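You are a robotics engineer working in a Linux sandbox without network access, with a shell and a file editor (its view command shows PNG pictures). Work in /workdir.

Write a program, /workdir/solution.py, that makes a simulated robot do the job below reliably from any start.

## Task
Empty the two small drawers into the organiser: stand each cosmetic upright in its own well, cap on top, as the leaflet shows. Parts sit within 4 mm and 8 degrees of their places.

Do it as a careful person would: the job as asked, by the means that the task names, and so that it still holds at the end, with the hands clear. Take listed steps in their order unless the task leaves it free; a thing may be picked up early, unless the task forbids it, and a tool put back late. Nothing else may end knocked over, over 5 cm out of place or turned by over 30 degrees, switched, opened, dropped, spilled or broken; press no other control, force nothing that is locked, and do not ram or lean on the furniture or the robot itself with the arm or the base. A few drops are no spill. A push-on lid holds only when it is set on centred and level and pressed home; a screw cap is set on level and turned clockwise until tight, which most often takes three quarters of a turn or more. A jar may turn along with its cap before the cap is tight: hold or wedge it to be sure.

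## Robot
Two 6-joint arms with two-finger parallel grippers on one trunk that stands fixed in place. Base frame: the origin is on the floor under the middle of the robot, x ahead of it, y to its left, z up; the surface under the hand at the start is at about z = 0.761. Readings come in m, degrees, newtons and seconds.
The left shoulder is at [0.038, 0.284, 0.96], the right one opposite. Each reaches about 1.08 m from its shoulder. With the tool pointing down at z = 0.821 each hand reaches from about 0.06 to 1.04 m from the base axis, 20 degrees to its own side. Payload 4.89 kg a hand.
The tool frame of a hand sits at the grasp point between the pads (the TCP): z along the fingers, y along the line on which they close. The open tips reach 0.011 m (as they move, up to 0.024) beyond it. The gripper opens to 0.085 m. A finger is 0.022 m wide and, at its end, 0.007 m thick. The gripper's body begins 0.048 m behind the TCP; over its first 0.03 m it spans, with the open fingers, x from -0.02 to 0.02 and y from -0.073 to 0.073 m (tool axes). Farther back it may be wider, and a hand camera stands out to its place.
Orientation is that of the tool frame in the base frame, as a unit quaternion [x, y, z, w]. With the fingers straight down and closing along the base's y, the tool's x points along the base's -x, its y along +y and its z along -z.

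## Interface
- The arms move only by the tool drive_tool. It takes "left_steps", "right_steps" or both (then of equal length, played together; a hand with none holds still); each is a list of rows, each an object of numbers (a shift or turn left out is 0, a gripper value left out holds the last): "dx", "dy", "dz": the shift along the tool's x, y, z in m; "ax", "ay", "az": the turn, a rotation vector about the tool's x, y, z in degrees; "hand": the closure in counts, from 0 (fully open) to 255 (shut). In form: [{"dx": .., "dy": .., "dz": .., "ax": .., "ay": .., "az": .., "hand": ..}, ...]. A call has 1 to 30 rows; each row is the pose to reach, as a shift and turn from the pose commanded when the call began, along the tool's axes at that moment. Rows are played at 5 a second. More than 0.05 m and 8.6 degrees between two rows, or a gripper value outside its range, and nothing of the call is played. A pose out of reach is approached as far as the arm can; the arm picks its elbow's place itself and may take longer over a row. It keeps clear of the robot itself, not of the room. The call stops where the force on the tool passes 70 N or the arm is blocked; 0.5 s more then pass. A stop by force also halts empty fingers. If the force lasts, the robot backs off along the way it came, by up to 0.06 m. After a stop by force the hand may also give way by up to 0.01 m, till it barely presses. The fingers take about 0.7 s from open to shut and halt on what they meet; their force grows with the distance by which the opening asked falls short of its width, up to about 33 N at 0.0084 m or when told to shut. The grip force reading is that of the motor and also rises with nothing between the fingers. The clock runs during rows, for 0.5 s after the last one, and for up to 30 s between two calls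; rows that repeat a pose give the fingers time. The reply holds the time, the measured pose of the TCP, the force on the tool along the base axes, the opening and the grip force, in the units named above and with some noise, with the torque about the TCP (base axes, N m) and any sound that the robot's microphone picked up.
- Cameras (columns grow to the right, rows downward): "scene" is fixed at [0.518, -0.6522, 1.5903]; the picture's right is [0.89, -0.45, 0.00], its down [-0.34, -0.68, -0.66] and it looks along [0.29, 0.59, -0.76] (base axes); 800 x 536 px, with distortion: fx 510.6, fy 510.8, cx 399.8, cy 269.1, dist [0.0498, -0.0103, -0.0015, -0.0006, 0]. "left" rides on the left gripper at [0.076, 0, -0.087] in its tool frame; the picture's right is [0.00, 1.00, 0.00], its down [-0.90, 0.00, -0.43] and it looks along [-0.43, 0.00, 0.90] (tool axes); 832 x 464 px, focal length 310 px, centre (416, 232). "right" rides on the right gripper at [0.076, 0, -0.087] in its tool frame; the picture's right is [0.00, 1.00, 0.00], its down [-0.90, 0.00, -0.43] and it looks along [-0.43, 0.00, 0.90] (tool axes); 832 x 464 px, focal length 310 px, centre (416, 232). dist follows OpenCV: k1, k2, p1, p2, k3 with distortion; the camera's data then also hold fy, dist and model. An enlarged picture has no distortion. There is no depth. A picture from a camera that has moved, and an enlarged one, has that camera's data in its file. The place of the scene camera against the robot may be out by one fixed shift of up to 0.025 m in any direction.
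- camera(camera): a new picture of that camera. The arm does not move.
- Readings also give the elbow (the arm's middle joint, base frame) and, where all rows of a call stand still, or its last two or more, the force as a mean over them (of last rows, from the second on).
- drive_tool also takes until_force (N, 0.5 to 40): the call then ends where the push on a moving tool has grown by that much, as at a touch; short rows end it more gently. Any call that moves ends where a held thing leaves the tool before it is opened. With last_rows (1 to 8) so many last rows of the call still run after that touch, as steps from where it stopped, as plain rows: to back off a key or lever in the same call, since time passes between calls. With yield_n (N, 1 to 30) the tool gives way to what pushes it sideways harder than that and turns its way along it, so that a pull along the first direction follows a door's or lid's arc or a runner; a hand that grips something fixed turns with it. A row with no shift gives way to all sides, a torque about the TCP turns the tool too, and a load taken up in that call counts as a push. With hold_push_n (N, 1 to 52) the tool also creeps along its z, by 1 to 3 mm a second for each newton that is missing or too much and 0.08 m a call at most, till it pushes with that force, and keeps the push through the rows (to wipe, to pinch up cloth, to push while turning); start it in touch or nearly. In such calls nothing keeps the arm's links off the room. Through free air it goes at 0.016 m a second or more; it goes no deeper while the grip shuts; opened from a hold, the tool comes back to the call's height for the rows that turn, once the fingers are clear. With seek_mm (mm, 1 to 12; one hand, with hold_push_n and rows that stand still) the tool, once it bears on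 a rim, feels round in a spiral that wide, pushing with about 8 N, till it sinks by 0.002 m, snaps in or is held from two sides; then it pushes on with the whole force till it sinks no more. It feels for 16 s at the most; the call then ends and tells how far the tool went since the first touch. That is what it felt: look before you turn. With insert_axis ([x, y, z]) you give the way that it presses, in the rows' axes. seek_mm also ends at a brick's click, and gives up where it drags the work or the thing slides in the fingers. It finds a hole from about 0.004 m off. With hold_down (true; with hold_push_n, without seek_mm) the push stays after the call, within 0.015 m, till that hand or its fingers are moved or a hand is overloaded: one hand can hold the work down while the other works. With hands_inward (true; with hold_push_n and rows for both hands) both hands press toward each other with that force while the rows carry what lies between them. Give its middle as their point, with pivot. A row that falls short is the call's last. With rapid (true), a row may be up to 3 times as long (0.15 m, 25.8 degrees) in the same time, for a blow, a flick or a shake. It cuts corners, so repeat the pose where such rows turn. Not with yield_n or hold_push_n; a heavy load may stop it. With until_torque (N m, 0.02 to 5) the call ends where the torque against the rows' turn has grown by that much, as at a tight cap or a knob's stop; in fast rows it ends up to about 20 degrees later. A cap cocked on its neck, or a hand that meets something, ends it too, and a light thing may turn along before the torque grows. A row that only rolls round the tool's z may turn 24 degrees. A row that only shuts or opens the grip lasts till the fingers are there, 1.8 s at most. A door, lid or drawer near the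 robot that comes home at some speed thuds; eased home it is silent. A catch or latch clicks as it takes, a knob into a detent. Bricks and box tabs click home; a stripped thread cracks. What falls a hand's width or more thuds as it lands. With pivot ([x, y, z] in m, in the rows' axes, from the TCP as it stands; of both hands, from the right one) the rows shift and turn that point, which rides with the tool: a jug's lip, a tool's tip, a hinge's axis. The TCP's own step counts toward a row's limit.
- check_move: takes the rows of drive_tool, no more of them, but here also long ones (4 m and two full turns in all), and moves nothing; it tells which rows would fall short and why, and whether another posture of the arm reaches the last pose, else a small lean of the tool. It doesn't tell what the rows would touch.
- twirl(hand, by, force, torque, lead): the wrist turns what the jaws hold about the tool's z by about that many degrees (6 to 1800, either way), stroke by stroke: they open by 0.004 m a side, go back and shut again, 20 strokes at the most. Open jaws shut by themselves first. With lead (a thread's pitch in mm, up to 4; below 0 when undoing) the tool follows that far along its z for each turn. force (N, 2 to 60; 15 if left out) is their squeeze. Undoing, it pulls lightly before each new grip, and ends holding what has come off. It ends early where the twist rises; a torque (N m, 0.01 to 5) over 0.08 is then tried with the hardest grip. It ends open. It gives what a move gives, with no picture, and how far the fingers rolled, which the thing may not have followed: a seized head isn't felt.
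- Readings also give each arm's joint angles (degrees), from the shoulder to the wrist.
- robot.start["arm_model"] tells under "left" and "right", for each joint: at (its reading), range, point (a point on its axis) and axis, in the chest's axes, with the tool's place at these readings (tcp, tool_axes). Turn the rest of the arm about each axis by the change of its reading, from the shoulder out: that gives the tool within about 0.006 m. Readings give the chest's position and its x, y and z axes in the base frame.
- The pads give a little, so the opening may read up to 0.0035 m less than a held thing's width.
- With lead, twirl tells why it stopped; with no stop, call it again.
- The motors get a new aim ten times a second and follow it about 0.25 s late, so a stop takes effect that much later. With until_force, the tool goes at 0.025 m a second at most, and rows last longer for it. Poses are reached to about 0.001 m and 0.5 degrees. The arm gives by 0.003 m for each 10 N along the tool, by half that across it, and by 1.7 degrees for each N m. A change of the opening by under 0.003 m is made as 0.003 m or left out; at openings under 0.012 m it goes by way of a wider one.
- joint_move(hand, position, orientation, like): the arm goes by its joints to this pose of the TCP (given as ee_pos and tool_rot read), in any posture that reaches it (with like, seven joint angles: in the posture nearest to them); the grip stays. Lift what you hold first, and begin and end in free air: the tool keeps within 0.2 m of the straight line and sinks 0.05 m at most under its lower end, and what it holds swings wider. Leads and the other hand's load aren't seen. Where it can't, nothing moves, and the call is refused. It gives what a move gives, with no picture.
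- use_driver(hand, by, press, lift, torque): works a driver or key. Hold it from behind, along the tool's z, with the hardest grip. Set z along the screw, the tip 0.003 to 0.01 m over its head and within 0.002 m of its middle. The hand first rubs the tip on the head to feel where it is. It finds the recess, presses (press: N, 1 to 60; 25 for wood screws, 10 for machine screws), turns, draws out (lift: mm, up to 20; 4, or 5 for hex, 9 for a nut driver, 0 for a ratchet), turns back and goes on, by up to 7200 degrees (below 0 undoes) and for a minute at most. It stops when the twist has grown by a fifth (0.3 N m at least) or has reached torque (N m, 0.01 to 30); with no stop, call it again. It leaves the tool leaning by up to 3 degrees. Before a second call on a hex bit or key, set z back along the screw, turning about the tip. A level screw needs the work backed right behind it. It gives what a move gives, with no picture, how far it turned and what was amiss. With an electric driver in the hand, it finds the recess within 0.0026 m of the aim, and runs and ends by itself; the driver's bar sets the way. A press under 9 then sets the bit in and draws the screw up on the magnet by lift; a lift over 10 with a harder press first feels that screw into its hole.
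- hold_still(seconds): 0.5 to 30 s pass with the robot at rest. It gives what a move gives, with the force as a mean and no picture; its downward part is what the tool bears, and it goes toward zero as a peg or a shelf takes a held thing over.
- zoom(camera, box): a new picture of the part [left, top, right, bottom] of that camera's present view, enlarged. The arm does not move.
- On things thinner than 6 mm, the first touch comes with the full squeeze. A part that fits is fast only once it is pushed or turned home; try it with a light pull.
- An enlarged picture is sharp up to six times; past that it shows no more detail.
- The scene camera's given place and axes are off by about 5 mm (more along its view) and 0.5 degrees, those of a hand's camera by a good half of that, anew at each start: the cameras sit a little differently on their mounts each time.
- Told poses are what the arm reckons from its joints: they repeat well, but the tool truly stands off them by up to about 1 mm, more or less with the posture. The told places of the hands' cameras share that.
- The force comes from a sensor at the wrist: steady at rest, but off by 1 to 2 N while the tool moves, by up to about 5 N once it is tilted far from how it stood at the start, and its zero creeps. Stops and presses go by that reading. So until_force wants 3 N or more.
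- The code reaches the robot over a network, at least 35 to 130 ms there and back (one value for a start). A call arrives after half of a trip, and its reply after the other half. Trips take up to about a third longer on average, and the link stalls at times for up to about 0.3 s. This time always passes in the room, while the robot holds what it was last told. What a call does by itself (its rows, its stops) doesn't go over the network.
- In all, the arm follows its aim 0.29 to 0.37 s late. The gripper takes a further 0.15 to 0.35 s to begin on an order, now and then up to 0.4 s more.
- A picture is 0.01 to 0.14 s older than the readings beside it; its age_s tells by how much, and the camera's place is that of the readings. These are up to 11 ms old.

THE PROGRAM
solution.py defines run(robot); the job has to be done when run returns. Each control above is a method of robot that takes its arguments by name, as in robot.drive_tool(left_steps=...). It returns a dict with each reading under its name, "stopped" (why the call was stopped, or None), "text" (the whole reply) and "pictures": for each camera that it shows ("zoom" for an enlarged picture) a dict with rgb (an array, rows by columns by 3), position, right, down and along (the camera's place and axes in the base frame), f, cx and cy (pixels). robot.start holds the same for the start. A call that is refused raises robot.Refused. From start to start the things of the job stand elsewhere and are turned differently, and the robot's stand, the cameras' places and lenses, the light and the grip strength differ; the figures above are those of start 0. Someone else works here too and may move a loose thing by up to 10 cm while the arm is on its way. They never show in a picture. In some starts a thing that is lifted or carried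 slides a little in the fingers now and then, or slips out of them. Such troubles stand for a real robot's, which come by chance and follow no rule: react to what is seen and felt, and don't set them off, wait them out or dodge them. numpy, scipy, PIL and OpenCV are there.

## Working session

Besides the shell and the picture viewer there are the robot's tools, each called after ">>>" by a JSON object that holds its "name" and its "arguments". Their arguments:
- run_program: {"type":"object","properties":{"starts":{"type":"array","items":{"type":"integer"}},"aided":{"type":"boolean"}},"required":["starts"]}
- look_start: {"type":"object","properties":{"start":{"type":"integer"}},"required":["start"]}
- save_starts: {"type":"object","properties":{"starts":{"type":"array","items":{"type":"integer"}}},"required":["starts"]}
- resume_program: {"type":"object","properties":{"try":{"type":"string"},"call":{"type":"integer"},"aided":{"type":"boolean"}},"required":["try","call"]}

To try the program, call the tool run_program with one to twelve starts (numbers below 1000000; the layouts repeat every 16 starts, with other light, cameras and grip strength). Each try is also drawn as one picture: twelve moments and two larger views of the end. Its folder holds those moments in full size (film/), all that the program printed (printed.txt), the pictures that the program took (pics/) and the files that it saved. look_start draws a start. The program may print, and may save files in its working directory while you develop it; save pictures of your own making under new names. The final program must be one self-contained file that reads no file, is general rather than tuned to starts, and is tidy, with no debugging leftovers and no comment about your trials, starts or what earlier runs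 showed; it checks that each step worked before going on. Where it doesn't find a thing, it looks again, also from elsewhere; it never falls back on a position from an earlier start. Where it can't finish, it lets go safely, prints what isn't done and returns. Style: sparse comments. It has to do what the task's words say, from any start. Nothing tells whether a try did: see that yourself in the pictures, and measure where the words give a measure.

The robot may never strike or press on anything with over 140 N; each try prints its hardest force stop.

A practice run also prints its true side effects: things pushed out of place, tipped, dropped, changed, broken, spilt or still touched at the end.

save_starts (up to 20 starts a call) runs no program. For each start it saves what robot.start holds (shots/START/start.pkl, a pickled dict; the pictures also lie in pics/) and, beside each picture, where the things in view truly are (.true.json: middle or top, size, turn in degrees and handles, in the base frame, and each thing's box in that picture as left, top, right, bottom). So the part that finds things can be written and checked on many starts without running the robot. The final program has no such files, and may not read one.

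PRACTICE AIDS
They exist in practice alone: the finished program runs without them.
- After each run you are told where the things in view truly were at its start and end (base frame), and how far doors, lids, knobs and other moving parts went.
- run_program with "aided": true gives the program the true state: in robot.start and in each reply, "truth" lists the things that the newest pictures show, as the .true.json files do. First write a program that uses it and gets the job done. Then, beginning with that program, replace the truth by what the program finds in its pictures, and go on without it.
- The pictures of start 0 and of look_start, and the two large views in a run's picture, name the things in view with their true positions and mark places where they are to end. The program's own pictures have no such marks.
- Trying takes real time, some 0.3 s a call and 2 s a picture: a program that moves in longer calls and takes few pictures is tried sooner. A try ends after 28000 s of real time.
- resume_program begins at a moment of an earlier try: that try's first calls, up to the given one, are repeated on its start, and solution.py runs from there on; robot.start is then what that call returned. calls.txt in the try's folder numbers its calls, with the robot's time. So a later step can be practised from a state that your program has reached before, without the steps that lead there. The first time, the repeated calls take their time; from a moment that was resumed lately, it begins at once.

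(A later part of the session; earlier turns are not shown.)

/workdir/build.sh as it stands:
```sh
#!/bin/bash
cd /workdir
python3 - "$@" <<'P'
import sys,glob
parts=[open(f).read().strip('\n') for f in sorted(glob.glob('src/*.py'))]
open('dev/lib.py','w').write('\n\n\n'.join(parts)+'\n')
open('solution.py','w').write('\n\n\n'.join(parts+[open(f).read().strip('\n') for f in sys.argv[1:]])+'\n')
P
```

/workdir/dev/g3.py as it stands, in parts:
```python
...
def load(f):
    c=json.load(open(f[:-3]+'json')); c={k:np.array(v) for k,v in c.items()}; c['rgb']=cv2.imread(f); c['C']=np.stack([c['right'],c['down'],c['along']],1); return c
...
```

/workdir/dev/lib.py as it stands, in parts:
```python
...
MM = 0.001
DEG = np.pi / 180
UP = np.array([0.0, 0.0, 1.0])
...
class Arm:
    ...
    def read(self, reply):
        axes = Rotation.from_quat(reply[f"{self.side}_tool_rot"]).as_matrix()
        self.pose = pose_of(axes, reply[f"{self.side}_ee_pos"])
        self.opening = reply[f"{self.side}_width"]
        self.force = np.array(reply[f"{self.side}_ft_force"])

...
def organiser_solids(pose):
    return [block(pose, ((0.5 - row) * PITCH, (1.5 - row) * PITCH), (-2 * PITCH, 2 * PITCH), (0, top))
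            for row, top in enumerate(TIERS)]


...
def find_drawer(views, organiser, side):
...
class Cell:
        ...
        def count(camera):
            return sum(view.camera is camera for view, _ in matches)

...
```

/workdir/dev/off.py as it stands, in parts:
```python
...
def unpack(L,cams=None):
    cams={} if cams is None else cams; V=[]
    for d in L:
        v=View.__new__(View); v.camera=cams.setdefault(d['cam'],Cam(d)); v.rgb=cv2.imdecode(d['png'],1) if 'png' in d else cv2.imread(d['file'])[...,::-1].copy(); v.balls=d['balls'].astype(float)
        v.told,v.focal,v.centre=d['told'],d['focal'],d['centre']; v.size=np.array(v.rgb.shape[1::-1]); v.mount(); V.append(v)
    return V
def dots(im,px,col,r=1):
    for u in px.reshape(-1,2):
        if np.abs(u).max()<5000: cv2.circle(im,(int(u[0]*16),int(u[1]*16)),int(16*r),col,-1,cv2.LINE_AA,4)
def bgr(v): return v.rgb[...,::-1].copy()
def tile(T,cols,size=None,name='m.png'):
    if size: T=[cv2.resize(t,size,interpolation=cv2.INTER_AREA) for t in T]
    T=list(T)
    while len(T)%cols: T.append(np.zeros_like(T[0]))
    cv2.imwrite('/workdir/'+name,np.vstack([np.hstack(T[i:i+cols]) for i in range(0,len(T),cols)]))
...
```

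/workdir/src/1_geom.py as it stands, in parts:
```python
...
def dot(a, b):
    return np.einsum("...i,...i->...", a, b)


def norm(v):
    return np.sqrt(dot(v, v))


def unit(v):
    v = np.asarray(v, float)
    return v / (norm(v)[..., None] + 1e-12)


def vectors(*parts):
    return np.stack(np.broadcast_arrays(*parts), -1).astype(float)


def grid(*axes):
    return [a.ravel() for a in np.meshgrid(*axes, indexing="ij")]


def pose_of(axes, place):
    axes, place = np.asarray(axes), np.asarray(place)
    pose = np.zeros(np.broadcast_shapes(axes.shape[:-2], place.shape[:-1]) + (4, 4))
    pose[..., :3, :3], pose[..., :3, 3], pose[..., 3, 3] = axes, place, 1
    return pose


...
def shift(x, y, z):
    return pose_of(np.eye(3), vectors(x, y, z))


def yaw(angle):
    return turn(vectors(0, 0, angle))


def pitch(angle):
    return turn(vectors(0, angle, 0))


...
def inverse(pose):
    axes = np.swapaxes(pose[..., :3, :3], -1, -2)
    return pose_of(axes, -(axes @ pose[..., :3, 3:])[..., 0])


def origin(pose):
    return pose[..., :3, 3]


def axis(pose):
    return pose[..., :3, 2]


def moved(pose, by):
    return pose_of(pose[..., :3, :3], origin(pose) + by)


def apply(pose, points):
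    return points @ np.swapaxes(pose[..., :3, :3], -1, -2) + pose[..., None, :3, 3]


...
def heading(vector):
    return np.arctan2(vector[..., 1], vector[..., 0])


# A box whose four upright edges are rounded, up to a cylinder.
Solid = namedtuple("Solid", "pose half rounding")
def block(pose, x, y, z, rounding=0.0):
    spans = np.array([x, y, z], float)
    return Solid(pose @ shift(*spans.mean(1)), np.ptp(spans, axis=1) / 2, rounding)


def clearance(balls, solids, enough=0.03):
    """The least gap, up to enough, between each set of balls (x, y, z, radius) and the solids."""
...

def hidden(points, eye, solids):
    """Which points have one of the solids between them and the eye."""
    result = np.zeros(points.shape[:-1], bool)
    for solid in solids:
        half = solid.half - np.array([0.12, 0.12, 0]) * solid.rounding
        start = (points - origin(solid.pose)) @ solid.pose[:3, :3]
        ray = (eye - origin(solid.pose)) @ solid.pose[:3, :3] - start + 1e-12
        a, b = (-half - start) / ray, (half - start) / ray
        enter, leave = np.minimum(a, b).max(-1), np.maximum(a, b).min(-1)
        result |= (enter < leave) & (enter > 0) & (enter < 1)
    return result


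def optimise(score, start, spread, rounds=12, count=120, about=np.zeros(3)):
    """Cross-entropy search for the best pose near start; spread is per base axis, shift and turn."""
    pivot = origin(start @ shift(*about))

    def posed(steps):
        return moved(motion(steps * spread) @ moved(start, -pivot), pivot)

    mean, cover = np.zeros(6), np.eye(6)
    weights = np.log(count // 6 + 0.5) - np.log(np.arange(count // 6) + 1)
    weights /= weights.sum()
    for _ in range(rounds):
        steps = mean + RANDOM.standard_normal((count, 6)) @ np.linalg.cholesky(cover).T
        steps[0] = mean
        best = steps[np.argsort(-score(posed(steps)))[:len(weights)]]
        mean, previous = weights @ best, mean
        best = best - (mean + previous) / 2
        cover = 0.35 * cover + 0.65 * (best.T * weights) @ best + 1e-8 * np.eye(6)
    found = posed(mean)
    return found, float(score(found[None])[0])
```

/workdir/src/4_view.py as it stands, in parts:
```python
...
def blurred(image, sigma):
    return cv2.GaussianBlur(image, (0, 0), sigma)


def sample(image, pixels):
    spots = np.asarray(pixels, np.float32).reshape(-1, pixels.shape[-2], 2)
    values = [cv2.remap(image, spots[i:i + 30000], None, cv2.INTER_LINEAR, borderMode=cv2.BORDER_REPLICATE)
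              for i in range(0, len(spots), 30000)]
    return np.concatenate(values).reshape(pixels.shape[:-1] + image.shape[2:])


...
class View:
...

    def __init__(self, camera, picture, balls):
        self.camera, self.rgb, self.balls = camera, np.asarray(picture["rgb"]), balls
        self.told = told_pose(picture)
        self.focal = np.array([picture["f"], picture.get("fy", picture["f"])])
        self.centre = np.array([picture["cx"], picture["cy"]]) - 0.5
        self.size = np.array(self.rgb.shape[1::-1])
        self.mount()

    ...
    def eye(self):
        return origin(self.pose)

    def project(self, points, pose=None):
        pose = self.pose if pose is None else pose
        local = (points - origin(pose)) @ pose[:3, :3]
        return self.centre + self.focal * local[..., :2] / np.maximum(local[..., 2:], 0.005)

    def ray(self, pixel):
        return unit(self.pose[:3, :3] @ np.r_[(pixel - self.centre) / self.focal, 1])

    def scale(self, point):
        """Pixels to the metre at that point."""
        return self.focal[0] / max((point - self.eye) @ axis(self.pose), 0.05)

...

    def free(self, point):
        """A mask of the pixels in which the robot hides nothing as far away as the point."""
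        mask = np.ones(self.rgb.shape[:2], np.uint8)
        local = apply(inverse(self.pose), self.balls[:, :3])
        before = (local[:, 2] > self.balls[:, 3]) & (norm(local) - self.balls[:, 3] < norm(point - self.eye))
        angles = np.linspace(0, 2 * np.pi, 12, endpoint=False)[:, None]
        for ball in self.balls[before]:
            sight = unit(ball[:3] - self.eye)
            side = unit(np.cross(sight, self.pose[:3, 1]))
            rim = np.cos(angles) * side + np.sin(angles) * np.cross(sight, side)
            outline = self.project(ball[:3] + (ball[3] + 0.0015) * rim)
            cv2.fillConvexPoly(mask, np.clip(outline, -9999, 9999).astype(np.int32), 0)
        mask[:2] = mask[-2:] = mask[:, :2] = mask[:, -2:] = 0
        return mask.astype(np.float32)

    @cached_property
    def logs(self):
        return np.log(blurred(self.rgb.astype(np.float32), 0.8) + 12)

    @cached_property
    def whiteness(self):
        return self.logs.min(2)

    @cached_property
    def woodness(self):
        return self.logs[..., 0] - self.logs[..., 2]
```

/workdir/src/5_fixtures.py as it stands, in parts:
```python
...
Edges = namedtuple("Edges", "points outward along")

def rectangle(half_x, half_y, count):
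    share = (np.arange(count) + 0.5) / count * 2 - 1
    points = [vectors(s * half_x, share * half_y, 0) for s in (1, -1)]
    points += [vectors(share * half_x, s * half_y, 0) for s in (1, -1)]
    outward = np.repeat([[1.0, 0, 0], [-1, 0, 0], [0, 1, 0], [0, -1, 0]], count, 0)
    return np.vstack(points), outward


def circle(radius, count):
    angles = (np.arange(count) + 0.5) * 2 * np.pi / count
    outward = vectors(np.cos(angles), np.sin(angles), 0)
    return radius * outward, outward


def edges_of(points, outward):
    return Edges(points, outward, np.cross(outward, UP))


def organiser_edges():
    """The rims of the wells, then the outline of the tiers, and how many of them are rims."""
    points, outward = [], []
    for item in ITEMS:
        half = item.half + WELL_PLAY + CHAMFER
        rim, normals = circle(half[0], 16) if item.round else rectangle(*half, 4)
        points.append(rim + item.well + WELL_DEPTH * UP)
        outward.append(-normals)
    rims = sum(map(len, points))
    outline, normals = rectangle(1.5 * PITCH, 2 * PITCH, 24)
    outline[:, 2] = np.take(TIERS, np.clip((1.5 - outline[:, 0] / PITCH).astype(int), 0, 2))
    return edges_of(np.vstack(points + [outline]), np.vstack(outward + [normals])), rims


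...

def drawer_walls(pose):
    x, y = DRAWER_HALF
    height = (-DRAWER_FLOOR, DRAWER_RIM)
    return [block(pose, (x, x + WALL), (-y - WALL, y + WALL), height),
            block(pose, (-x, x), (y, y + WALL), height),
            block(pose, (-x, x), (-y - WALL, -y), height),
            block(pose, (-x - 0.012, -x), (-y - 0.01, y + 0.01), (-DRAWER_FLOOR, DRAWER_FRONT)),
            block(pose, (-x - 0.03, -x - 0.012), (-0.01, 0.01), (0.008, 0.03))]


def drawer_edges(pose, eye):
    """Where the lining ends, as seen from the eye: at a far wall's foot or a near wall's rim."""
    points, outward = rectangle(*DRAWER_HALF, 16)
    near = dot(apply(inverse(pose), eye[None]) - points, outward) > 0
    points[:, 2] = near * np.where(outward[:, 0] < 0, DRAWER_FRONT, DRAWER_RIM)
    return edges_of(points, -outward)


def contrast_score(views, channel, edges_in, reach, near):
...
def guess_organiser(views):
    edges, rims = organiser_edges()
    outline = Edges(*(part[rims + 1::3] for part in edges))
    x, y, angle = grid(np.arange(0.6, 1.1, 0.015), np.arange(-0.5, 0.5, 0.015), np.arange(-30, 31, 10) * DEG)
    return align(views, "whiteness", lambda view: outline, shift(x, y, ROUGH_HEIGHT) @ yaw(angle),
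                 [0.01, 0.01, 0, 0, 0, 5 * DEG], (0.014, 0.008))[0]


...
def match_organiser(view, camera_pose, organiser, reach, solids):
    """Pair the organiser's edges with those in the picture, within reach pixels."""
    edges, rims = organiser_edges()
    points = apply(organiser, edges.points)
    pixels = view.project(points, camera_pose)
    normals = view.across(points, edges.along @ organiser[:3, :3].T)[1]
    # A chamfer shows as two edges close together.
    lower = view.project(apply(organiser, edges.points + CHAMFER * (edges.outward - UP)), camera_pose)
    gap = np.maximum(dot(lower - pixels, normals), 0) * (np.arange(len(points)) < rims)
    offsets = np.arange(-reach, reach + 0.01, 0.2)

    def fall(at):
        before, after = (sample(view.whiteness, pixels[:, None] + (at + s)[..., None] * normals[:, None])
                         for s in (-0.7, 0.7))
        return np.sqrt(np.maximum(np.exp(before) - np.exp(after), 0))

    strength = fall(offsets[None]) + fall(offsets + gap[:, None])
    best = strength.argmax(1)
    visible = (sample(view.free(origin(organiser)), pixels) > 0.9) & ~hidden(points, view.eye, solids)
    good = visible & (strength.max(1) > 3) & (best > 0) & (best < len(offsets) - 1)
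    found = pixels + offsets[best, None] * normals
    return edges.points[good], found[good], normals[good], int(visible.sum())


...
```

View /workdir/m.png

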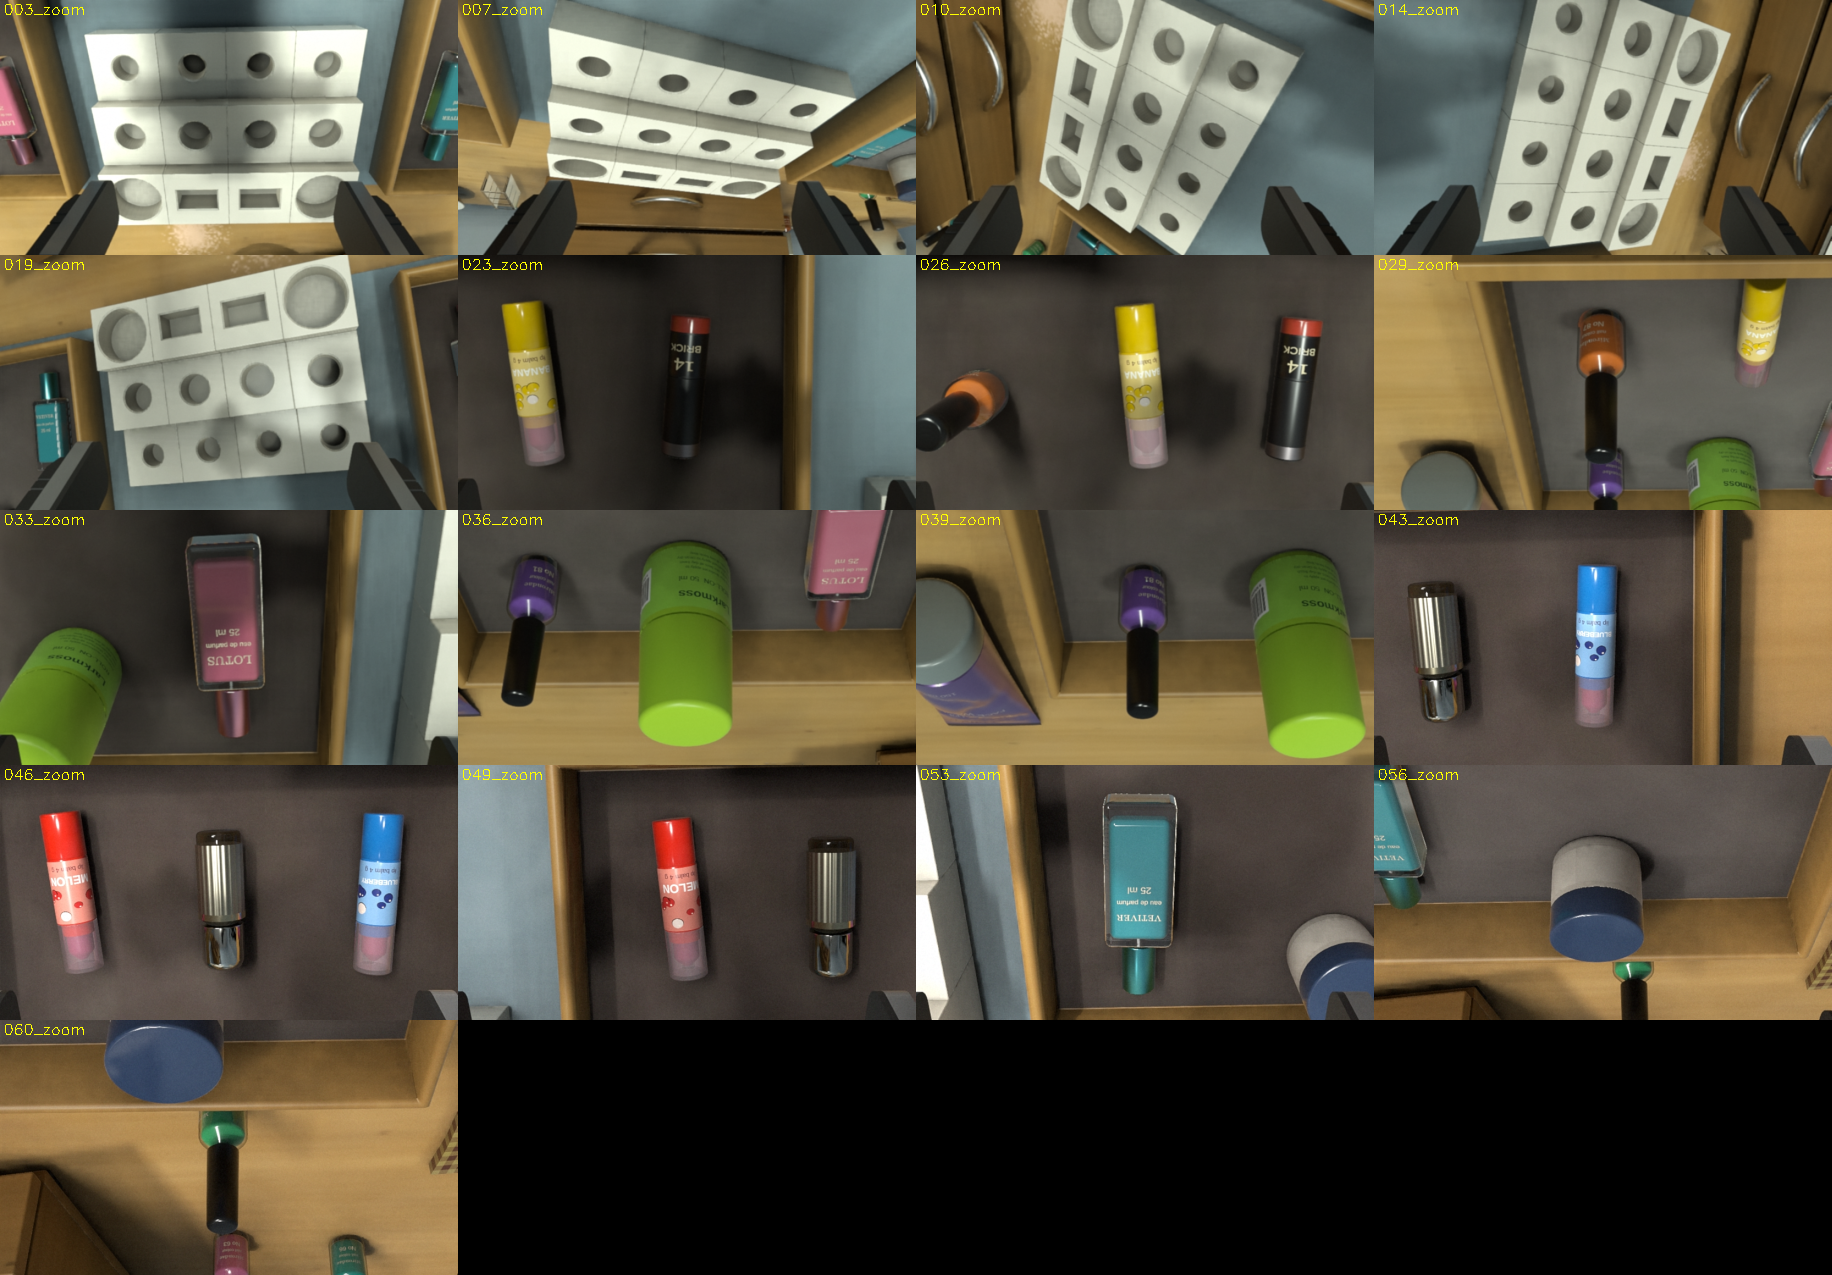

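```bash
cd /workdir && cat > src/2_items.py <<'E'
# ---------------------------------------------------------------- what the things are like

ROUGH_HEIGHT = 0.765
PITCH, TIERS = 0.054, (0.056, 0.041, 0.026)
WELL_DEPTH, WELL_PLAY, CHAMFER = 0.02, 0.001, 0.0012
DRAWER_HALF, WALL = (0.13, 0.12), 0.007
DRAWER_FLOOR, DRAWER_RIM, DRAWER_FRONT = 0.005, 0.033, 0.041
BOARD_HALF, BOARD_THICKNESS = (0.16, 0.41), 0.006
LEAFLET_HALF = (0.149, 0.21)

# Hue in degrees and saturation.
COLOURS = {
    "pink": (335, 0.47), "teal": (185, 0.6), "lime": (82, 0.75), "navy": (220, 0.52),
    "mint": (150, 0.62), "lilac": (272, 0.56), "apricot": (22, 0.72), "brick": (7, 0.68),
    "blue": (211, 0.85), "pale blue": (212, 0.42), "yellow": (50, 0.88), "pale yellow": (50, 0.52),
    "red": (3, 0.86), "pale red": (7, 0.48), "rose": (330, 0.27)}


def rectangle(half_x, half_y, count):
    share = (np.arange(count) + 0.5) / count * 2 - 1
    points = [vectors(s * half_x, share * half_y, 0) for s in (1, -1)]
    points += [vectors(share * half_x, s * half_y, 0) for s in (1, -1)]
    outward = np.repeat([[1.0, 0, 0], [-1, 0, 0], [0, 1, 0], [0, -1, 0]], count, 0)
    return np.vstack(points), outward


def outline(half):
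    """Sixteen points round a circle or an oblong, and the way out at each."""
    if half[0] != half[1]:
        return rectangle(*half, 4)
    angles = (np.arange(16) + 0.5) * np.pi / 8
    outward = vectors(np.cos(angles), np.sin(angles), 0)
    return half[0] * outward, outward


class Part:
    """A round or oblong stretch of a cosmetic, given in mm; top is the radius that it tapers to."""

    def __init__(self, low, high, half, colour=None, top=None):
        self.low, self.high, self.colour = low * MM, high * MM, colour
        self.half = np.ones(2) * half * MM
        self.taper = 1 if top is None else top / half
        self.rounding = self.half[0] if np.isscalar(half) else 2 * MM

    def solid(self, pose, inset=0.0, taper=1.0):
        x, y = self.half * taper - inset
        return block(pose, (-x, x), (-y, y), (self.low + inset, self.high - inset), self.rounding * taper - inset)

    def at(self, points, share):
        """Points of the part's section, moved that share of the way up."""
        return points * (1 + share * (self.taper - 1)) + (self.low + share * (self.high - self.low)) * UP


class Item:
    """A cosmetic: its well, its rough shape, and the parts by which it is recognised, the plainest first."""

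    def __init__(self, name, row, column, shape, looks):
        self.name, self.shape, self.looks = name, shape, looks
        self.well = np.array([(1 - row) * PITCH, (1.5 - column) * PITCH, TIERS[row] - WELL_DEPTH])
        self.half, self.length = shape[0].half, shape[-1].high
        self.round = self.half[0] == self.half[1]

    def solids(self, pose):
        return [part.solid(pose) for part in self.shape]

    def middle(self, pose):
        return origin(pose) + axis(pose) * self.length / 2

    def corners(self, pose, margin=0.0):
        x, y = self.half + margin
        return apply(pose, vectors(*grid((-x, x), (-y, y), (-margin, self.length + margin))))

    def lowest(self, pose):
        up = pose[..., 2, :3]
        drops = [np.abs(up[..., :2]) @ (part.half - part.rounding) + part.rounding * norm(up[..., :2])
                 - np.minimum(part.low * up[..., 2], part.high * up[..., 2]) for part in self.shape]
        return pose[..., 2, 3] - np.max(drops, 0)

    def resting(self, count):
        """The ways in which it can stand or lie, in that many directions."""
        around = yaw(np.arange(count) * 2 * np.pi / count)
        ways = [around[:1] if self.round else around[:count // 2], around @ pitch(np.pi / 2)]
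        ways.append(pitch(np.pi)[None] if self.round else ways[1] @ yaw(np.pi / 2))
        return np.concatenate(ways)


def cologne(colour):
    return ([Part(0, 74, (9, 16)), Part(74, 99, 7.5)],
            [Part(10, 70, (6.2, 13.2), colour), Part(0, 74, (9, 16), "glass"), Part(75, 99, 7.5, colour)])


def varnish(colour):
    return ([Part(0, 32, 12), Part(32, 78, 7.3)],
            [Part(3, 26, 10.5, colour), Part(26, 32, 10.5, colour, top=7.5), Part(0, 27, 12, "glass"),
             Part(36, 78, 7.5, "black", top=6.8)])


def balm(colour):
    return ([Part(0, 76, 9.3)],
            [Part(0, 21, 9.3, colour), Part(21, 52, 9.3, "pale " + colour), Part(52, 76, 9.3, "rose")])


# In the order of the leaflet's steps; rows count from the back and columns from the left.
ITEMS = [
    Item("lotus cologne", 0, 1, *cologne("pink")),
    Item("lime roll-on", 0, 0, [Part(0, 91, 21.8)], [Part(38, 90.5, 21.8, "lime", top=20.5), Part(0, 38, 21.8, "lime")]),
    Item("night cream jar", 0, 3, [Part(0, 45, 21.8)], [Part(29, 45, 21.8, "navy"), Part(0, 29, 21.8, "grey")]),
    Item("vetiver cologne", 0, 2, *cologne("teal")),
    Item("mint nail varnish", 1, 1, *varnish("mint")),
    Item("lilac nail varnish", 1, 0, *varnish("lilac")),
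    Item("musk oil roller", 1, 3, [Part(0, 42, 11), Part(42, 66, 9.3)],
         [Part(6, 39, 11, "ribbed"), Part(0, 6, 10.5, "black"), Part(44, 65, 9.3)]),
    Item("apricot nail varnish", 1, 2, *varnish("apricot")),
    Item("blueberry lip balm", 2, 1, *balm("blue")),
    Item("banana lip balm", 2, 0, *balm("yellow")),
    Item("brick lipstick", 2, 3, [Part(0, 66, 9.2)],
         [Part(0, 7, 9.2, "brick"), Part(7, 60.5, 9.2, "black"), Part(60.5, 66, 9.2)]),
    Item("melon lip balm", 2, 2, *balm("red"))]
E
python3 - <<'E'
import re
def sub(f,a,b):
    s=open(f).read(); assert a in s,(f,a); open(f,'w').write(s.replace(a,b))
def between(f,a,b,new):
    s=open(f).read(); i=s.index(a); j=s.index(b,i) if b else len(s); open(f,'w').write(s[:i]+new+s[j:])
open('dev/ed.py','w').write('''def sub(f,a,b):
    f='/workdir/src/'+[x for x in __import__('os').listdir('/workdir/src') if x.startswith(str(f))][0]
    s=open(f).read(); assert s.count(a)==1,(f,a,s.count(a)); open(f,'w').write(s.replace(a,b))
def between(f,a,b,new):
    f='/workdir/src/'+[x for x in __import__('os').listdir('/workdir/src') if x.startswith(str(f))][0]
    s=open(f).read(); i=s.index(a); j=s.index(b,i) if b else len(s); open(f,'w').write(s[:i]+new+s[j:])
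''')
f='src/5_fixtures.py'
between(f,'def rectangle','def edges_of','')
sub(f,'''        half = item.half + WELL_PLAY + CHAMFER
        rim, normals = circle(half[0], 16) if item.round else rectangle(*half, 4)
''','''        rim, normals = outline(item.half + WELL_PLAY + CHAMFER)
''')
sub(f,'''    outline, normals = rectangle(1.5 * PITCH, 2 * PITCH, 24)
    outline[:, 2] = np.take(TIERS, np.clip((1.5 - outline[:, 0] / PITCH).astype(int), 0, 2))
    return edges_of(np.vstack(points + [outline]),''','''    border, normals = rectangle(1.5 * PITCH, 2 * PITCH, 24)
    border[:, 2] = np.take(TIERS, np.clip((1.5 - border[:, 0] / PITCH).astype(int), 0, 2))
    return edges_of(np.vstack(points + [border]),''')
sub(f,'    outline = Edges(*(part[rims','    border = Edges(*(part[rims'); sub(f,'lambda view: outline,','lambda view: border,')
between(f,'def drawer_walls','def drawer_edges','''def drawer_walls(pose):
    x, y = DRAWER_HALF
    height = (-DRAWER_FLOOR, DRAWER_RIM)
    walls = [block(pose, (s * x, s * (x + WALL)), (-y - WALL, y + WALL), height) for s in (1, -1)]
    walls += [block(pose, (-x, x), (s * y, s * (y + WALL)), height) for s in (1, -1)]
    return walls + [block(pose, (-x - 0.018, -x - 0.004), (-y - 0.01, y + 0.01), (-DRAWER_FLOOR, DRAWER_FRONT)),
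                    block(pose, (-x - 0.033, -x - 0.018), (-0.008, 0.008), (0.011, 0.027))]


def leaflet_solids(pose):
    """The leaflet, the chest that it stands on, and the chest's handles."""
    x, y = LEAFLET_HALF
    foot = shift(*origin(pose @ shift(-x, 0, 0))) @ yaw(heading(pose[:3, 1]) - np.pi / 2)
    return [block(pose, (-x, x), (-y, y), (-0.004, 0.002)), block(foot, (0, 0.2), (-y, y), (-0.005, 0.002)),
            block(foot, (0.025, 0.3), (-0.175, 0.175), (-0.2, 0)), block(foot, (-0.005, 0.03), (-0.06, 0.06), (-0.13, 0))]


''')
between('src/1_geom.py','def hidden','def optimise','''def hidden(points, eye, solids):
    """Which points have one of the solids between them and the eye."""
    result = np.zeros(np.broadcast_shapes(points.shape, eye.shape)[:-1], bool)
    for solid in solids:
        start = (points - origin(solid.pose)) @ solid.pose[:3, :3]
        ray = (eye - origin(solid.pose)) @ solid.pose[:3, :3] - start + 1e-12
        a, b = (-solid.half - start) / ray, (solid.half - start) / ray
        start, ray = start[..., :2], ray[..., :2]
        radius = norm(solid.half[:2] - solid.rounding) + solid.rounding
        nearest = -dot(start, ray) / dot(ray, ray)
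        within = np.sqrt(np.maximum(nearest ** 2 + (radius ** 2 - dot(start, start)) / dot(ray, ray), 0))
        enter = np.maximum(np.minimum(a, b).max(-1), nearest - within)
        leave = np.minimum(np.maximum(a, b).min(-1), nearest + within)
        result |= (enter < leave) & (enter > 0) & (enter < 1)
    return result


''')
f='src/4_view.py'
between(f,'    def free(self','    @cached_property\n    def logs','''    @cached_property
    def depth(self):
        """How far each pixel sees before it meets the robot."""
        depth = np.full(self.rgb.shape[:2], 9, np.float32)
        balls = self.balls[(self.balls[:, :3] - self.eye) @ axis(self.pose) > self.balls[:, 3]]
        distances = norm(balls[:, :3] - self.eye) - balls[:, 3]
        sight = unit(balls[:, None, :3] - self.eye)
        side = unit(np.cross(sight, self.pose[:3, 1]))
        ring = outline((1, 1))[0]
        rims = ring[:, :1] * side + ring[:, 1:2] * np.cross(sight, side)
        shapes = self.project(balls[:, None, :3] + (balls[:, None, 3:] + 0.0015) * rims)
        for i in np.argsort(-distances):
            cv2.fillConvexPoly(depth, np.clip(shapes[i], -9999, 9999).astype(np.int32), float(distances[i]))
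        depth[:2] = depth[-2:] = depth[:, :2] = depth[:, -2:] = 0
        return depth

    def free(self, point):
        """A mask of the pixels in which the robot hides nothing as far away as the point."""
        return (self.depth > norm(point - self.eye)).astype(np.float32)

    def shows(self, points, solids):
        column, row = np.moveaxis(np.clip(self.project(points), 0, self.size - 1).round().astype(int), -1, 0)
        return (self.depth[row, column] > norm(points - self.eye)) & ~hidden(points, self.eye, solids)

''')
sub(f,'''        return unit(self.pose[:3, :3] @ np.r_[(pixel - self.centre) / self.focal, 1])
''','''        return unit(vectors(*np.moveaxis((pixel - self.centre) / self.focal, -1, 0), 1) @ self.pose[:3, :3].T)

    def at_height(self, pixel, height):
        ray = self.ray(pixel)
        return self.eye + ray * ((height - self.eye[2]) / np.minimum(ray[..., 2], -0.01))[..., None]
''')
sub(f,'''    def __init__(self, camera, picture, balls):''','''    def __init__(self, camera, picture, balls):''')
s=open(f).read().rstrip('\n')+'''

    @cached_property
    def hsv(self):
        hue, saturation, value = cv2.split(cv2.cvtColor(
            blurred(self.rgb.astype(np.float32), 1) / np.float32(self.camera.white), cv2.COLOR_RGB2HSV))
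        return hue, saturation * value / (value + 4), value

    def likeness(self, colour, near):
        """For each pixel, from 0 to 1, how well it goes with the colour."""
        hue, saturation, value = self.hsv
        if colour == "black":
            return 1 / (1 + np.square(np.square(value / 45)))
        if colour == "grey":
            return np.exp(-np.square(saturation / 0.3)) * np.clip(value / 40 - 1, 0, 1)
        if colour == "ribbed":
            size = max(MM * self.scale(near), 1)
            ripple = np.abs(blurred(self.whiteness, 0.3 * size) - blurred(self.whiteness, size))
            dull = blurred(np.clip(3 - saturation / 0.17, 0, 1), size)
            return np.clip(blurred(ripple * dull, 1.5 * size) / 0.07 - 0.25, 0, 1)
        usual_hue, usual_saturation = COLOURS[colour]
        off = 180 - np.abs(180 - np.abs(hue - usual_hue))
        return np.exp(-np.square(off * usual_saturation / 8) - np.square((saturation / usual_saturation - 1) / 0.4))
'''
open(f,'w').write(s)
sub('src/5_fixtures.py','visible = (sample(view.free(origin(organiser)), pixels) > 0.9) & ~hidden(points, view.eye, solids)','visible = view.shows(points, solids)')
E
cat > src/6_find.py <<'E'
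# ---------------------------------------------------------------- finding the cosmetics

def edge_marks(part, eyes):
    """Points on a part's rims and flanks as seen from each eye, and the piece of edge that each stands for."""
    ring, outward = outline(part.half)
    shares = np.linspace(0, 1, 2 * int((part.high - part.low) / 0.005) + 3)[1::2]
    points = [part.at(ring, share) for share in (0, 1)]
    pieces = [np.cross(outward, UP) * 0.12 * part.half.sum()] * 2
    for side in (1, -1):
        angle = heading(eyes) + side * np.arccos(np.minimum(part.rounding / norm(eyes[..., :2]), 1))
        out = vectors(np.cos(angle), np.sin(angle), 0)
        flank = np.sign(out) * np.r_[part.half - part.rounding, 0] + part.rounding * out
        points += [part.at(flank, share) for share in shares]
        pieces += [(part.at(flank, 1) - part.at(flank, 0)) / len(shares)] * len(shares)
    return [np.hstack([np.broadcast_to(a, (len(eyes),) + a.shape[-2:]) for a in marks]) for marks in (points, pieces)]


def skin_marks(part):
    """Points on a part's surface, and normals as long as the area that each stands for."""
    ring, outward = outline(part.half)
    side = outward * (part.high - part.low) * part.half.sum() * np.pi / 32
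    end = np.tile(UP * part.half.prod() * np.pi / 4, (4, 1))
    points = [part.at(ring, share) for share in (0.25, 0.75)] + [part.at(0.6 * ring[::4], share) for share in (0, 1)]
    return np.vstack(points), np.vstack([side, side, -end, end])


class Evidence:
    """What one picture says for poses of one cosmetic near a given place."""

    def __init__(self, view, item, near, solids):
        self.view, self.item, self.solids = view, item, solids
        self.scale = view.scale(near)
        self.key = item.looks[0].colour
        self.maps = {colour: view.likeness(colour, near)
                     for colour in {part.colour for part in item.looks} - {None, "glass"}}
        self.opaque = [part.solid(np.eye(4), 0.3 * MM, part.taper) for part in item.looks if part.colour != "glass"]
        self.images = {}

    def image(self, reach):
        if reach not in self.images:
            self.images[reach] = blurred(np.dstack([self.view.logs, self.maps[self.key]]),
                                         max(0.4, 0.6 * reach * self.scale))
        return self.images[reach]

    def spots(self):
        """Pixels in the middle of patches of the key colour, the plainest first."""
        size = 0.45 * self.item.looks[0].half.max() * self.scale
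        heat = blurred(self.maps[self.key], size) - 0.7 * blurred(self.maps[self.key], 4 * size)
        peaks = (heat == cv2.dilate(heat, np.ones((2 * int(2 * size) + 1,) * 2))) & (heat > 0.08)
        return np.argwhere(peaks)[np.argsort(-heat[peaks]), ::-1]

    def judge(self, poses, reach):
        """A function that rates poses close to these: sums of agreement and of weight for each kind of mark."""
        view, image = self.view, self.image(reach)
        eyes = apply(inverse(poses), view.eye[None])
        solids = in_sight(self.solids, self.item.middle(poses), view.eye, self.item.length)

        def weights(points, amount):
            amount = amount * ~hidden(points, eyes, self.opaque)
            return amount * view.shows(apply(poses, points), solids) / (amount.sum(-1, keepdims=True) + 1e-9)

        def gather(marks, parts, along):
            colours = np.concatenate([[part.colour] * mark[0].shape[-2] for part, mark in zip(parts, marks)])
            return [np.concatenate(column, along) for column in zip(*marks)] + [colours]

        points, pieces, edge_colours = gather([edge_marks(part, eyes) for part in self.item.looks], self.item.looks, 1)
        normals = np.cross(pieces, unit(points - eyes))
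        edge_weights = weights(points, norm(normals) * np.where(edge_colours == "glass", 0.5, 1))
        step = unit(normals) * max(reach, 0.9 / self.scale)
        painted = [part for part in self.item.looks if part.colour in self.maps]
        skin, areas, colours = gather([skin_marks(part) for part in painted], painted, 0)
        facing = np.maximum(dot(unit(areas), unit(eyes - skin)), 0)
        skin_weights = weights(skin, norm(areas) * facing ** 2)
        kinds = [edge_weights, edge_weights * (edge_colours == self.key), skin_weights, skin_weights * (colours == self.key)]

        def rate(poses):
            change = np.abs(sample(image, view.project(apply(poses, points + step)))
                            - sample(image, view.project(apply(poses, points - step))))
            contrast = norm(change[..., :3])
            pixels = view.project(apply(poses, skin))
            paint = np.zeros(pixels.shape[:-1])
            for colour, likeness in self.maps.items():
                paint[:, colours == colour] = sample(likeness, pixels[:, colours == colour])
            values = [contrast / (contrast + 0.3), change[..., 3], paint, paint]
            return np.array([np.broadcast_arrays(dot(value, kind), kind.sum(-1)) for value, kind in zip(values, kinds)])

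        return rate


def in_sight(solids, points, eye, margin):
    """Those of the solids that come near a line from the eye to one of the points."""
    lines = eye + (points - eye) * np.linspace(0.6, 1, 9)[:, None, None]
    balls = np.c_[lines.reshape(-1, 3), np.zeros(lines.size // 3)]
    return [solid for solid in solids if clearance(balls, [solid], margin) < 0.6 * margin]


def merit(evidence, poses, reach):
    """A score from 0 to 1 for poses close to these, over all pictures."""
    judges = [piece.judge(poses, reach) for piece in evidence]

    def score(poses):
        sums = sum(judge(poses) for judge in judges)
        edges, key_edges, paint, key_paint = sums[:, 0] / (sums[:, 1] + np.array([[0.08], [0.02], [0.04], [0.01]]))
        return (0.8 * edges + 0.2 * key_edges) ** 0.6 * (0.1 + 0.45 * paint + 0.45 * key_paint) ** 0.4

    return score


def refine(evidence, pose, spread, reaches, cost=lambda poses: 0):
    """The best pose near this one, from coarse to fine, and its merit."""
    item = evidence[0].item
    for reach in reaches:
        score = merit(evidence, pose[None], reach)
        start = pose

        def settled(poses):
            return unspun(poses, start) if item.round else poses

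        pose = settled(optimise(lambda poses: score(settled(poses)) - cost(poses), start,
                                np.array(spread) * reach / reaches[0], rounds=9, count=72, about=UP * item.length / 2)[0])
    return pose, float(merit(evidence, pose[None], 0.001)(pose[None])[0])
E
python3 - <<'E'
import sys; sys.path.insert(0,'dev')
from ed import *
sub(1,'''# A box whose four''','''def unspun(pose, like):
    """The pose turned about its own z, so that its x comes nearest to that of like."""
    y = unit(np.cross(axis(pose), like[..., :3, 0]))
    return pose_of(np.stack([np.cross(y, axis(pose)), y, axis(pose)], -1), origin(pose))


# A box whose four''')
sub(4,'''    return cv2.GaussianBlur(image, (0, 0), sigma)
''','''    if sigma < 5:
        return cv2.GaussianBlur(image, (0, 0), sigma)
    return cv2.pyrUp(blurred(cv2.pyrDown(image), sigma / 2), dstsize=image.shape[1::-1])
''')
E
./build.sh dev/h_collect.py; cat >> dev/off.py <<'E'
def true_pose(item,t):
    if t['tilt']>60: R=yaw((t['yaw']+90)*DEG)@pitch(t['tilt']*DEG)
    else: R=yaw((t['yaw']+90)*DEG)
    return moved(R,np.array(t['centre'])-axis(R)*item.length/2)
def draw_item(im,v,item,pose,k=1,col=(0,255,0),off=(0,0)):
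    eyes=apply(inverse(pose[None]),v.eye[None]); op=[p.solid(np.eye(4),.3*MM,p.taper) for p in item.looks if p.colour!='glass']
    for p in item.looks:
        P=edge_marks(p,eyes)[0]; P=P[~hidden(P,eyes,op)]
        dots(im,(v.project(apply(pose,P))+.5-off)*k-.5,col,1)
def crop_item(v,item,pose,n=300,draw=True):
    c=v.project(item.middle(pose)); h=max(.06*v.scale(item.middle(pose)),10); k=n/2/h; o=c-h
    im=cv2.warpAffine(bgr(v),np.array([[k,0,(.5-o[0])*k-.5],[0,k,(.5-o[1])*k-.5]]),(n,n),flags=cv2.INTER_CUBIC)
    if draw: draw_item(im,v,item,pose,k,off=o)
    return im
E
cat > dev/t6.py <<'E'
from off import *
S={}
for f in sorted(glob.glob('runs/00[67]*/survey.pkl')):
    D=pickle.load(open(f,'rb')); org=D['org']; tr=D['truth']
    for side in('left','right'):
      for v in unpack(D[side]):
        for it in ITEMS:
            if it.name not in tr or (tr[it.name]['centre'][1]>org[1,3])!=(side=='left'): continue
            P=true_pose(it,tr[it.name]); e=apply(inverse(P),v.eye[None]); op=[p.solid(np.eye(4),.3*MM,p.taper) for p in it.looks if p.colour!='glass']
            for p in it.looks:
                if p.colour in (None,'glass'): continue
                s,n=skin_marks(p); ok=(dot(unit(n),unit(e-s))>.45)&~hidden(s,e,op)&v.shows(apply(P,s),[])
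                if ok.sum()>2:
                    px=v.project(apply(P,s[ok])); c=np.median(sample(v.rgb.astype(np.float32),px),0)/v.camera.white
                    h=cv2.cvtColor(np.float32(c)[None,None],cv2.COLOR_RGB2HSV)[0,0]; h[1]*=h[2]/(h[2]+4)
                    h0=COLOURS.get(p.colour,(0,))[0]; h[0]=(h[0]-h0+180)%360-180+h0
                    S.setdefault((it.name[:8],p.colour,round(p.low*1e3)),[]).append(h)
for k,h in S.items():
    q=np.percentile(h,[10,50,90],axis=0); print(k,len(h),COLOURS.get(k[1]),q[:,0].round(),q[:,1],q[:,2].round())
E
python3 dev/t6.py
```

```text
('night cr', 'navy', 29) 38 (220, 0.52) [215. 223. 290.] [0.14 0.4  0.46] [29. 54. 82.]
('night cr', 'grey', 0) 29 None [10. 25. 38.] [0.03 0.15 0.51] [ 50.  75. 111.]
('vetiver ', 'teal', 10) 36 (185, 0.6) [189. 190. 192.] [0.53 0.58 0.62] [ 84. 102. 139.]
('vetiver ', 'teal', 75) 36 (185, 0.6) [180. 186. 191.] [0.45 0.51 0.55] [48. 64. 84.]
('mint nai', 'mint', 3) 31 (150, 0.62) [ 55. 118. 145.] [0.3  0.38 0.53] [35. 48. 87.]
('mint nai', 'mint', 26) 31 (150, 0.62) [144. 151. 152.] [0.48 0.56 0.59] [ 57.  97. 128.]
('mint nai', 'black', 36) 37 None [-127.   20.   48.] [0.06 0.15 0.36] [ 9. 16. 31.]
('musk oil', 'ribbed', 6) 36 None [16. 41. 77.] [0.03 0.09 0.15] [49. 64. 89.]
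('musk oil', 'black', 0) 36 None [29. 33. 40.] [0.22 0.27 0.33] [24. 32. 43.]
('blueberr', 'blue', 0) 36 (211, 0.85) [210. 211. 212.] [0.79 0.8  0.83] [115. 137. 183.]
('blueberr', 'pale blue', 21) 38 (212, 0.42) [209. 212. 213.] [0.35 0.41 0.44] [143. 176. 227.]
('blueberr', 'rose', 52) 38 (330, 0.27) [300. 316. 322.] [0.13 0.15 0.18] [ 76.  95. 112.]
('melon li', 'red', 0) 37 (3, 0.86) [3. 4. 4.] [0.79 0.82 0.84] [127. 156. 183.]
('melon li', 'pale red', 21) 36 (7, 0.48) [-0.  3.  5.] [0.26 0.34 0.4 ] [142. 174. 212.]
('melon li', 'rose', 52) 36 (330, 0.27) [326. 336. 343.] [0.16 0.19 0.24] [ 80. 100. 114.]
('lotus co', 'pink', 10) 41 (335, 0.47) [337. 339. 343.] [0.36 0.41 0.43] [101. 127. 145.]
('lotus co', 'pink', 75) 42 (335, 0.47) [330. 350. 389.] [0.27 0.34 0.4 ] [51. 62. 86.]
('lime rol', 'lime', 38) 42 (82, 0.75) [76. 79. 80.] [0.69 0.71 0.73] [ 70.  79. 113.]
('lilac na', 'lilac', 3) 39 (272, 0.56) [264. 273. 325.] [0.27 0.36 0.52] [31. 53. 74.]
('lilac na', 'lilac', 26) 40 (272, 0.56) [259. 261. 292.] [0.45 0.49 0.52] [ 57.  89. 120.]
('lilac na', 'black', 36) 42 None [-32.  23.  40.] [0.09 0.23 0.39] [ 8. 11. 26.]
('apricot ', 'black', 36) 39 None [-154. -138.   36.] [0.06 0.1  0.36] [12. 21. 41.]
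('banana l', 'yellow', 0) 39 (50, 0.88) [49. 50. 50.] [0.89 0.92 0.95] [ 99. 130. 161.]
('banana l', 'pale yellow', 21) 39 (50, 0.52) [42. 45. 47.] [0.27 0.34 0.43] [ 82. 137. 181.]
('banana l', 'rose', 52) 39 (330, 0.27) [324. 333. 345.] [0.14 0.16 0.19] [ 81.  91. 104.]
('brick li', 'brick', 0) 39 (7, 0.68) [5. 6. 8.] [0.6  0.67 0.7 ] [ 70.  98. 118.]
('brick li', 'black', 7) 39 None [-137. -103.   16.] [0.03 0.07 0.12] [16. 23. 35.]
('lime rol', 'lime', 0) 27 (82, 0.75) [83. 88. 91.] [0.47 0.54 0.6 ] [46. 55. 68.]
('apricot ', 'apricot', 3) 7 (22, 0.72) [20. 23. 26.] [0.6  0.68 0.73] [37. 44. 52.]
('apricot ', 'apricot', 26) 7 (22, 0.72) [19. 23. 28.] [0.54 0.65 0.72] [56. 81. 87.]
```

```bash
cd /workdir && python3 - <<'E'
import sys; sys.path.insert(0,'dev')
from ed import *
between(2,'COLOURS = {','def rectangle','''COLOURS = {
    "pink": (339, 0.41), "teal": (189, 0.57), "lime": (81, 0.68), "navy": (222, 0.44),
    "mint": (149, 0.54), "lilac": (263, 0.48), "apricot": (21, 0.7), "brick": (6, 0.67),
    "blue": (211, 0.8), "pale blue": (211, 0.41), "yellow": (50, 0.9), "pale yellow": (46, 0.38),
    "red": (4, 0.82), "pale red": (3, 0.36), "rose": (330, 0.19)}


''')
E
cat >> src/6_find.py <<'E'


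class Table:
    """What is known of the table and of the things on it."""

    def __init__(self, organiser):
        self.organiser, self.board = organiser, organiser @ shift(-0.078, 0, 0)
        self.drawers, self.where = {}, {}
        # Until the table is mapped, the hands stay well above it and in front of the leaflet.
        self.furniture = [block(organiser, (-0.32, 0.6), (-1, 1), (-0.1, 0.11)),
                          block(organiser, (0.1, 0.6), (-1, 1), (0, 0.6))]

    def spot(self, x, y, z=0.0):
        return origin(self.organiser @ shift(x, y, z))

    def region(self, x, y, z=(0.0, 0.06)):
        return self.spot(*grid(x, y, z))

    def seat(self, item):
        return self.organiser @ shift(*item.well)

    def floors(self):
        x, y = BOARD_HALF
        floors = [block(self.board, (-0.3, 0.8), (-1.2, 1.2), (-0.2, -BOARD_THICKNESS)),
                  block(self.board, (-x, x), (-y, y), (-0.05, 0))]
        x, y = DRAWER_HALF
        return floors + [block(pose, (-x, x), (-y, y), (-0.05, 0)) for pose in self.drawers.values()]

    def fixtures(self):
        return organiser_solids(self.organiser) + [wall for pose in self.drawers.values() for wall in drawer_walls(pose)]

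    def things(self, but=None):
        return [solid for item, pose in self.where.items() if item is not but for solid in item.solids(pose)]

    def obstacles(self, but=None):
        return self.fixtures() + self.furniture + self.things(but)

    def support(self, points):
        """The height of the surface under each point."""
        heights = np.full(points.shape[:-1], self.board[2, 3] - BOARD_THICKNESS)
        for solid in self.floors() + organiser_solids(self.organiser):
            over = (np.abs((points - origin(solid.pose)) @ solid.pose[:3, :2]) < solid.half[:2]).all(-1)
            heights = np.where(over, np.maximum(heights, solid.pose[2, 3] + solid.half[2]), heights)
        return heights

    def put(self, item, poses):
        return moved(poses, (self.support(item.middle(poses)) - item.lowest(poses))[..., None] * UP)

    def covers(self, points):
        x, y, _ = apply(inverse(self.board), points).T
        return (x > -0.25) & (x < 0.29) & (np.abs(y) < 0.56)

    def guesses(self, evidence):
        """Resting poses that would explain the patches of the cosmetic's key colour."""
        view, item, key = evidence.view, evidence.item, evidence.item.looks[0]
        pixels = evidence.spots()
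        pixels = pixels[self.covers(view.at_height(pixels, self.board[2, 3] + 0.02))][:6, None]
        ways = item.resting(24)
        height = np.full((len(pixels), len(ways)), self.board[2, 3] + 0.02)
        to_key = axis(ways) * (0.4 * key.low + 0.6 * key.high)
        for _ in range(3):
            poses = self.put(item, moved(ways, view.at_height(pixels, height) - to_key))
            height = (origin(poses) + to_key)[..., 2]
        return poses.reshape(-1, 4, 4)

    def locate(self, item, views, near):
        """The likeliest pose of the cosmetic in the pictures, and its merit."""
        evidence = [Evidence(view, item, near, self.fixtures() + self.things(item)) for view in views]
        known = [self.where.get(item, self.seat(item)), self.seat(item)]
        poses = np.concatenate([known] + [self.guesses(piece) for piece in evidence])
        rating = merit(evidence, poses, 0.003)(poses)
        rating[clearance(np.c_[item.middle(poses), np.zeros(len(poses))][:, None], self.things(item)) < 0.004] = 0
        results = []
        least = 0.65 * rating.max()
        while len(results) < 5 and rating.max() >= least:
            pose = poses[rating.argmax()]
            rating[(norm(origin(poses) - origin(pose)) < 0.015) & (axis(poses) @ axis(pose) > 0.85)
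                   & (item.round | (np.abs(poses[:, :3, 0] @ pose[:3, 0]) > 0.8))] = -1
            results.append(refine(evidence, pose, [0.004, 0.004, 0, 0, 0, 7 * DEG], (0.003, 0.0015)))
        pose = max(results, key=lambda result: result[1])[0]
        flat = refine(evidence, pose, [0.001, 0.001, 0, 0, 0, 1.5 * DEG], (0.001, 0.0005))
        if len(views) < 2:
            return flat
        free = refine(evidence, flat[0], np.repeat([0.003, 8 * DEG], 3), (0.003, 0.0015, 0.001, 0.0005))
        return free if free[1] > flat[1] + 0.04 else flat
E
./build.sh dev/h_collect.py; cat > dev/t7.py <<'E'
from off import *
T=[]; pat=sys.argv[1] if len(sys.argv)>1 else '*'
for f in sorted(glob.glob(f'runs/00[67]_start{pat}/survey.pkl')):
    D=pickle.load(open(f,'rb')); org=D['org']; tr=D['truth']; tb=Table(org); t0=time.time(); s=f.split('/')[1][9:]+' '; false=''
    V={sd:unpack(D[sd]) for sd in ('left','right')}
    for sd,sg in (('left',1),('right',-1)): tb.drawers[sd]=find_drawer(V[sd][:2],org,sg)[0]
    for it in ITEMS:
        if it.name not in tr: continue
        P=true_pose(it,tr[it.name]); own='left' if P[1,3]>org[1,3] else 'right'
        for sd in V:
            p,val=tb.locate(it,V[sd],origin(tb.drawers[sd]))
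            if sd==own:
                e=norm(it.middle(p)-it.middle(P))*1e3; a=np.arccos(np.clip(axis(p)@axis(P),-1,1))/DEG
                s+=f'{it.name[:4]} {val:.2f} {e:.1f} {a:.0f}|'
                if e>3 or a>4 or val<.45: T+=[crop_item(v,it,p,200) for v in V[sd]]+[np.zeros((200,200,3),np.uint8)]*(3-len(V[sd]))
            else: false+=f'{val:.2f} '
    print(s,'\n   false',false,round(time.time()-t0),flush=True)
if T: tile(T,9)
E
python3 dev/t7.py '1*'
```

```text
17 lotu 0.56 3.1 1|lime 0.59 2.2 0|nigh 0.62 1.1 0|veti 0.54 2.4 1|mint 0.58 1.2 0|lila 0.59 2.4 0|musk 0.46 4.7 179|apri 0.58 1.5 0|blue 0.68 0.6 1|bana 0.70 0.8 0|bric 0.58 2.0 5|melo 0.67 1.2 1| 
   false 0.26 0.15 0.31 0.14 0.22 0.18 0.53 0.42 0.19 0.20 0.48 0.42  22
19 lotu 0.57 2.5 1|lime 0.60 1.9 0|nigh 0.60 1.5 0|veti 0.54 2.9 0|mint 0.51 1.0 0|lila 0.60 1.3 0|musk 0.47 3.7 179|apri 0.63 1.1 0|blue 0.70 0.5 1|bana 0.70 1.2 0|bric 0.61 3.4 6|melo 0.67 1.3 1| 
   false 0.33 0.17 0.33 0.12 0.23 0.23 0.53 0.46 0.25 0.24 0.50 0.37  22
```

```bash
cd /workdir && cat > dev/t8.py <<'E'
from off import *
T=[]
f=glob.glob(f'runs/00[67]_start{sys.argv[1]}/survey.pkl')[0]
D=pickle.load(open(f,'rb')); org=D['org']; tr=D['truth']; tb=Table(org)
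V={sd:unpack(D[sd]) for sd in ('left','right')}
for sd,sg in (('left',1),('right',-1)): tb.drawers[sd]=find_drawer(V[sd][:2],org,sg)[0]
for it in ITEMS:
    if it.name[:3] not in sys.argv[2:]: continue
    P=true_pose(it,tr[it.name]); sd='left' if P[1,3]>org[1,3] else 'right'
    p,val=tb.locate(it,V[sd],origin(tb.drawers[sd])); print(it.name,(it.middle(p)-it.middle(P))*1e3)
    T+=[crop_item(v,it,p,300) for v in V[sd]]+[crop_item(v,it,P,300) for v in V[sd]]
tile(T,6); print((origin(org)+[0,0,.028]-tr['cosmetics organiser']['centre'])*1e3)
E
python3 dev/t8.py 19 lot lim mus bri lil
```

```text
lotus cologne [-2.35  0.58 -0.74]
lime roll-on [-1.44 -0.34 -1.24]
lilac nail varnish [-0.98 -0.46 -0.74]
musk oil roller [ 3.46  1.25 -0.74]
brick lipstick [-1.05 -3.15 -0.54]
[-0.75 -0.54 -0.74]
```

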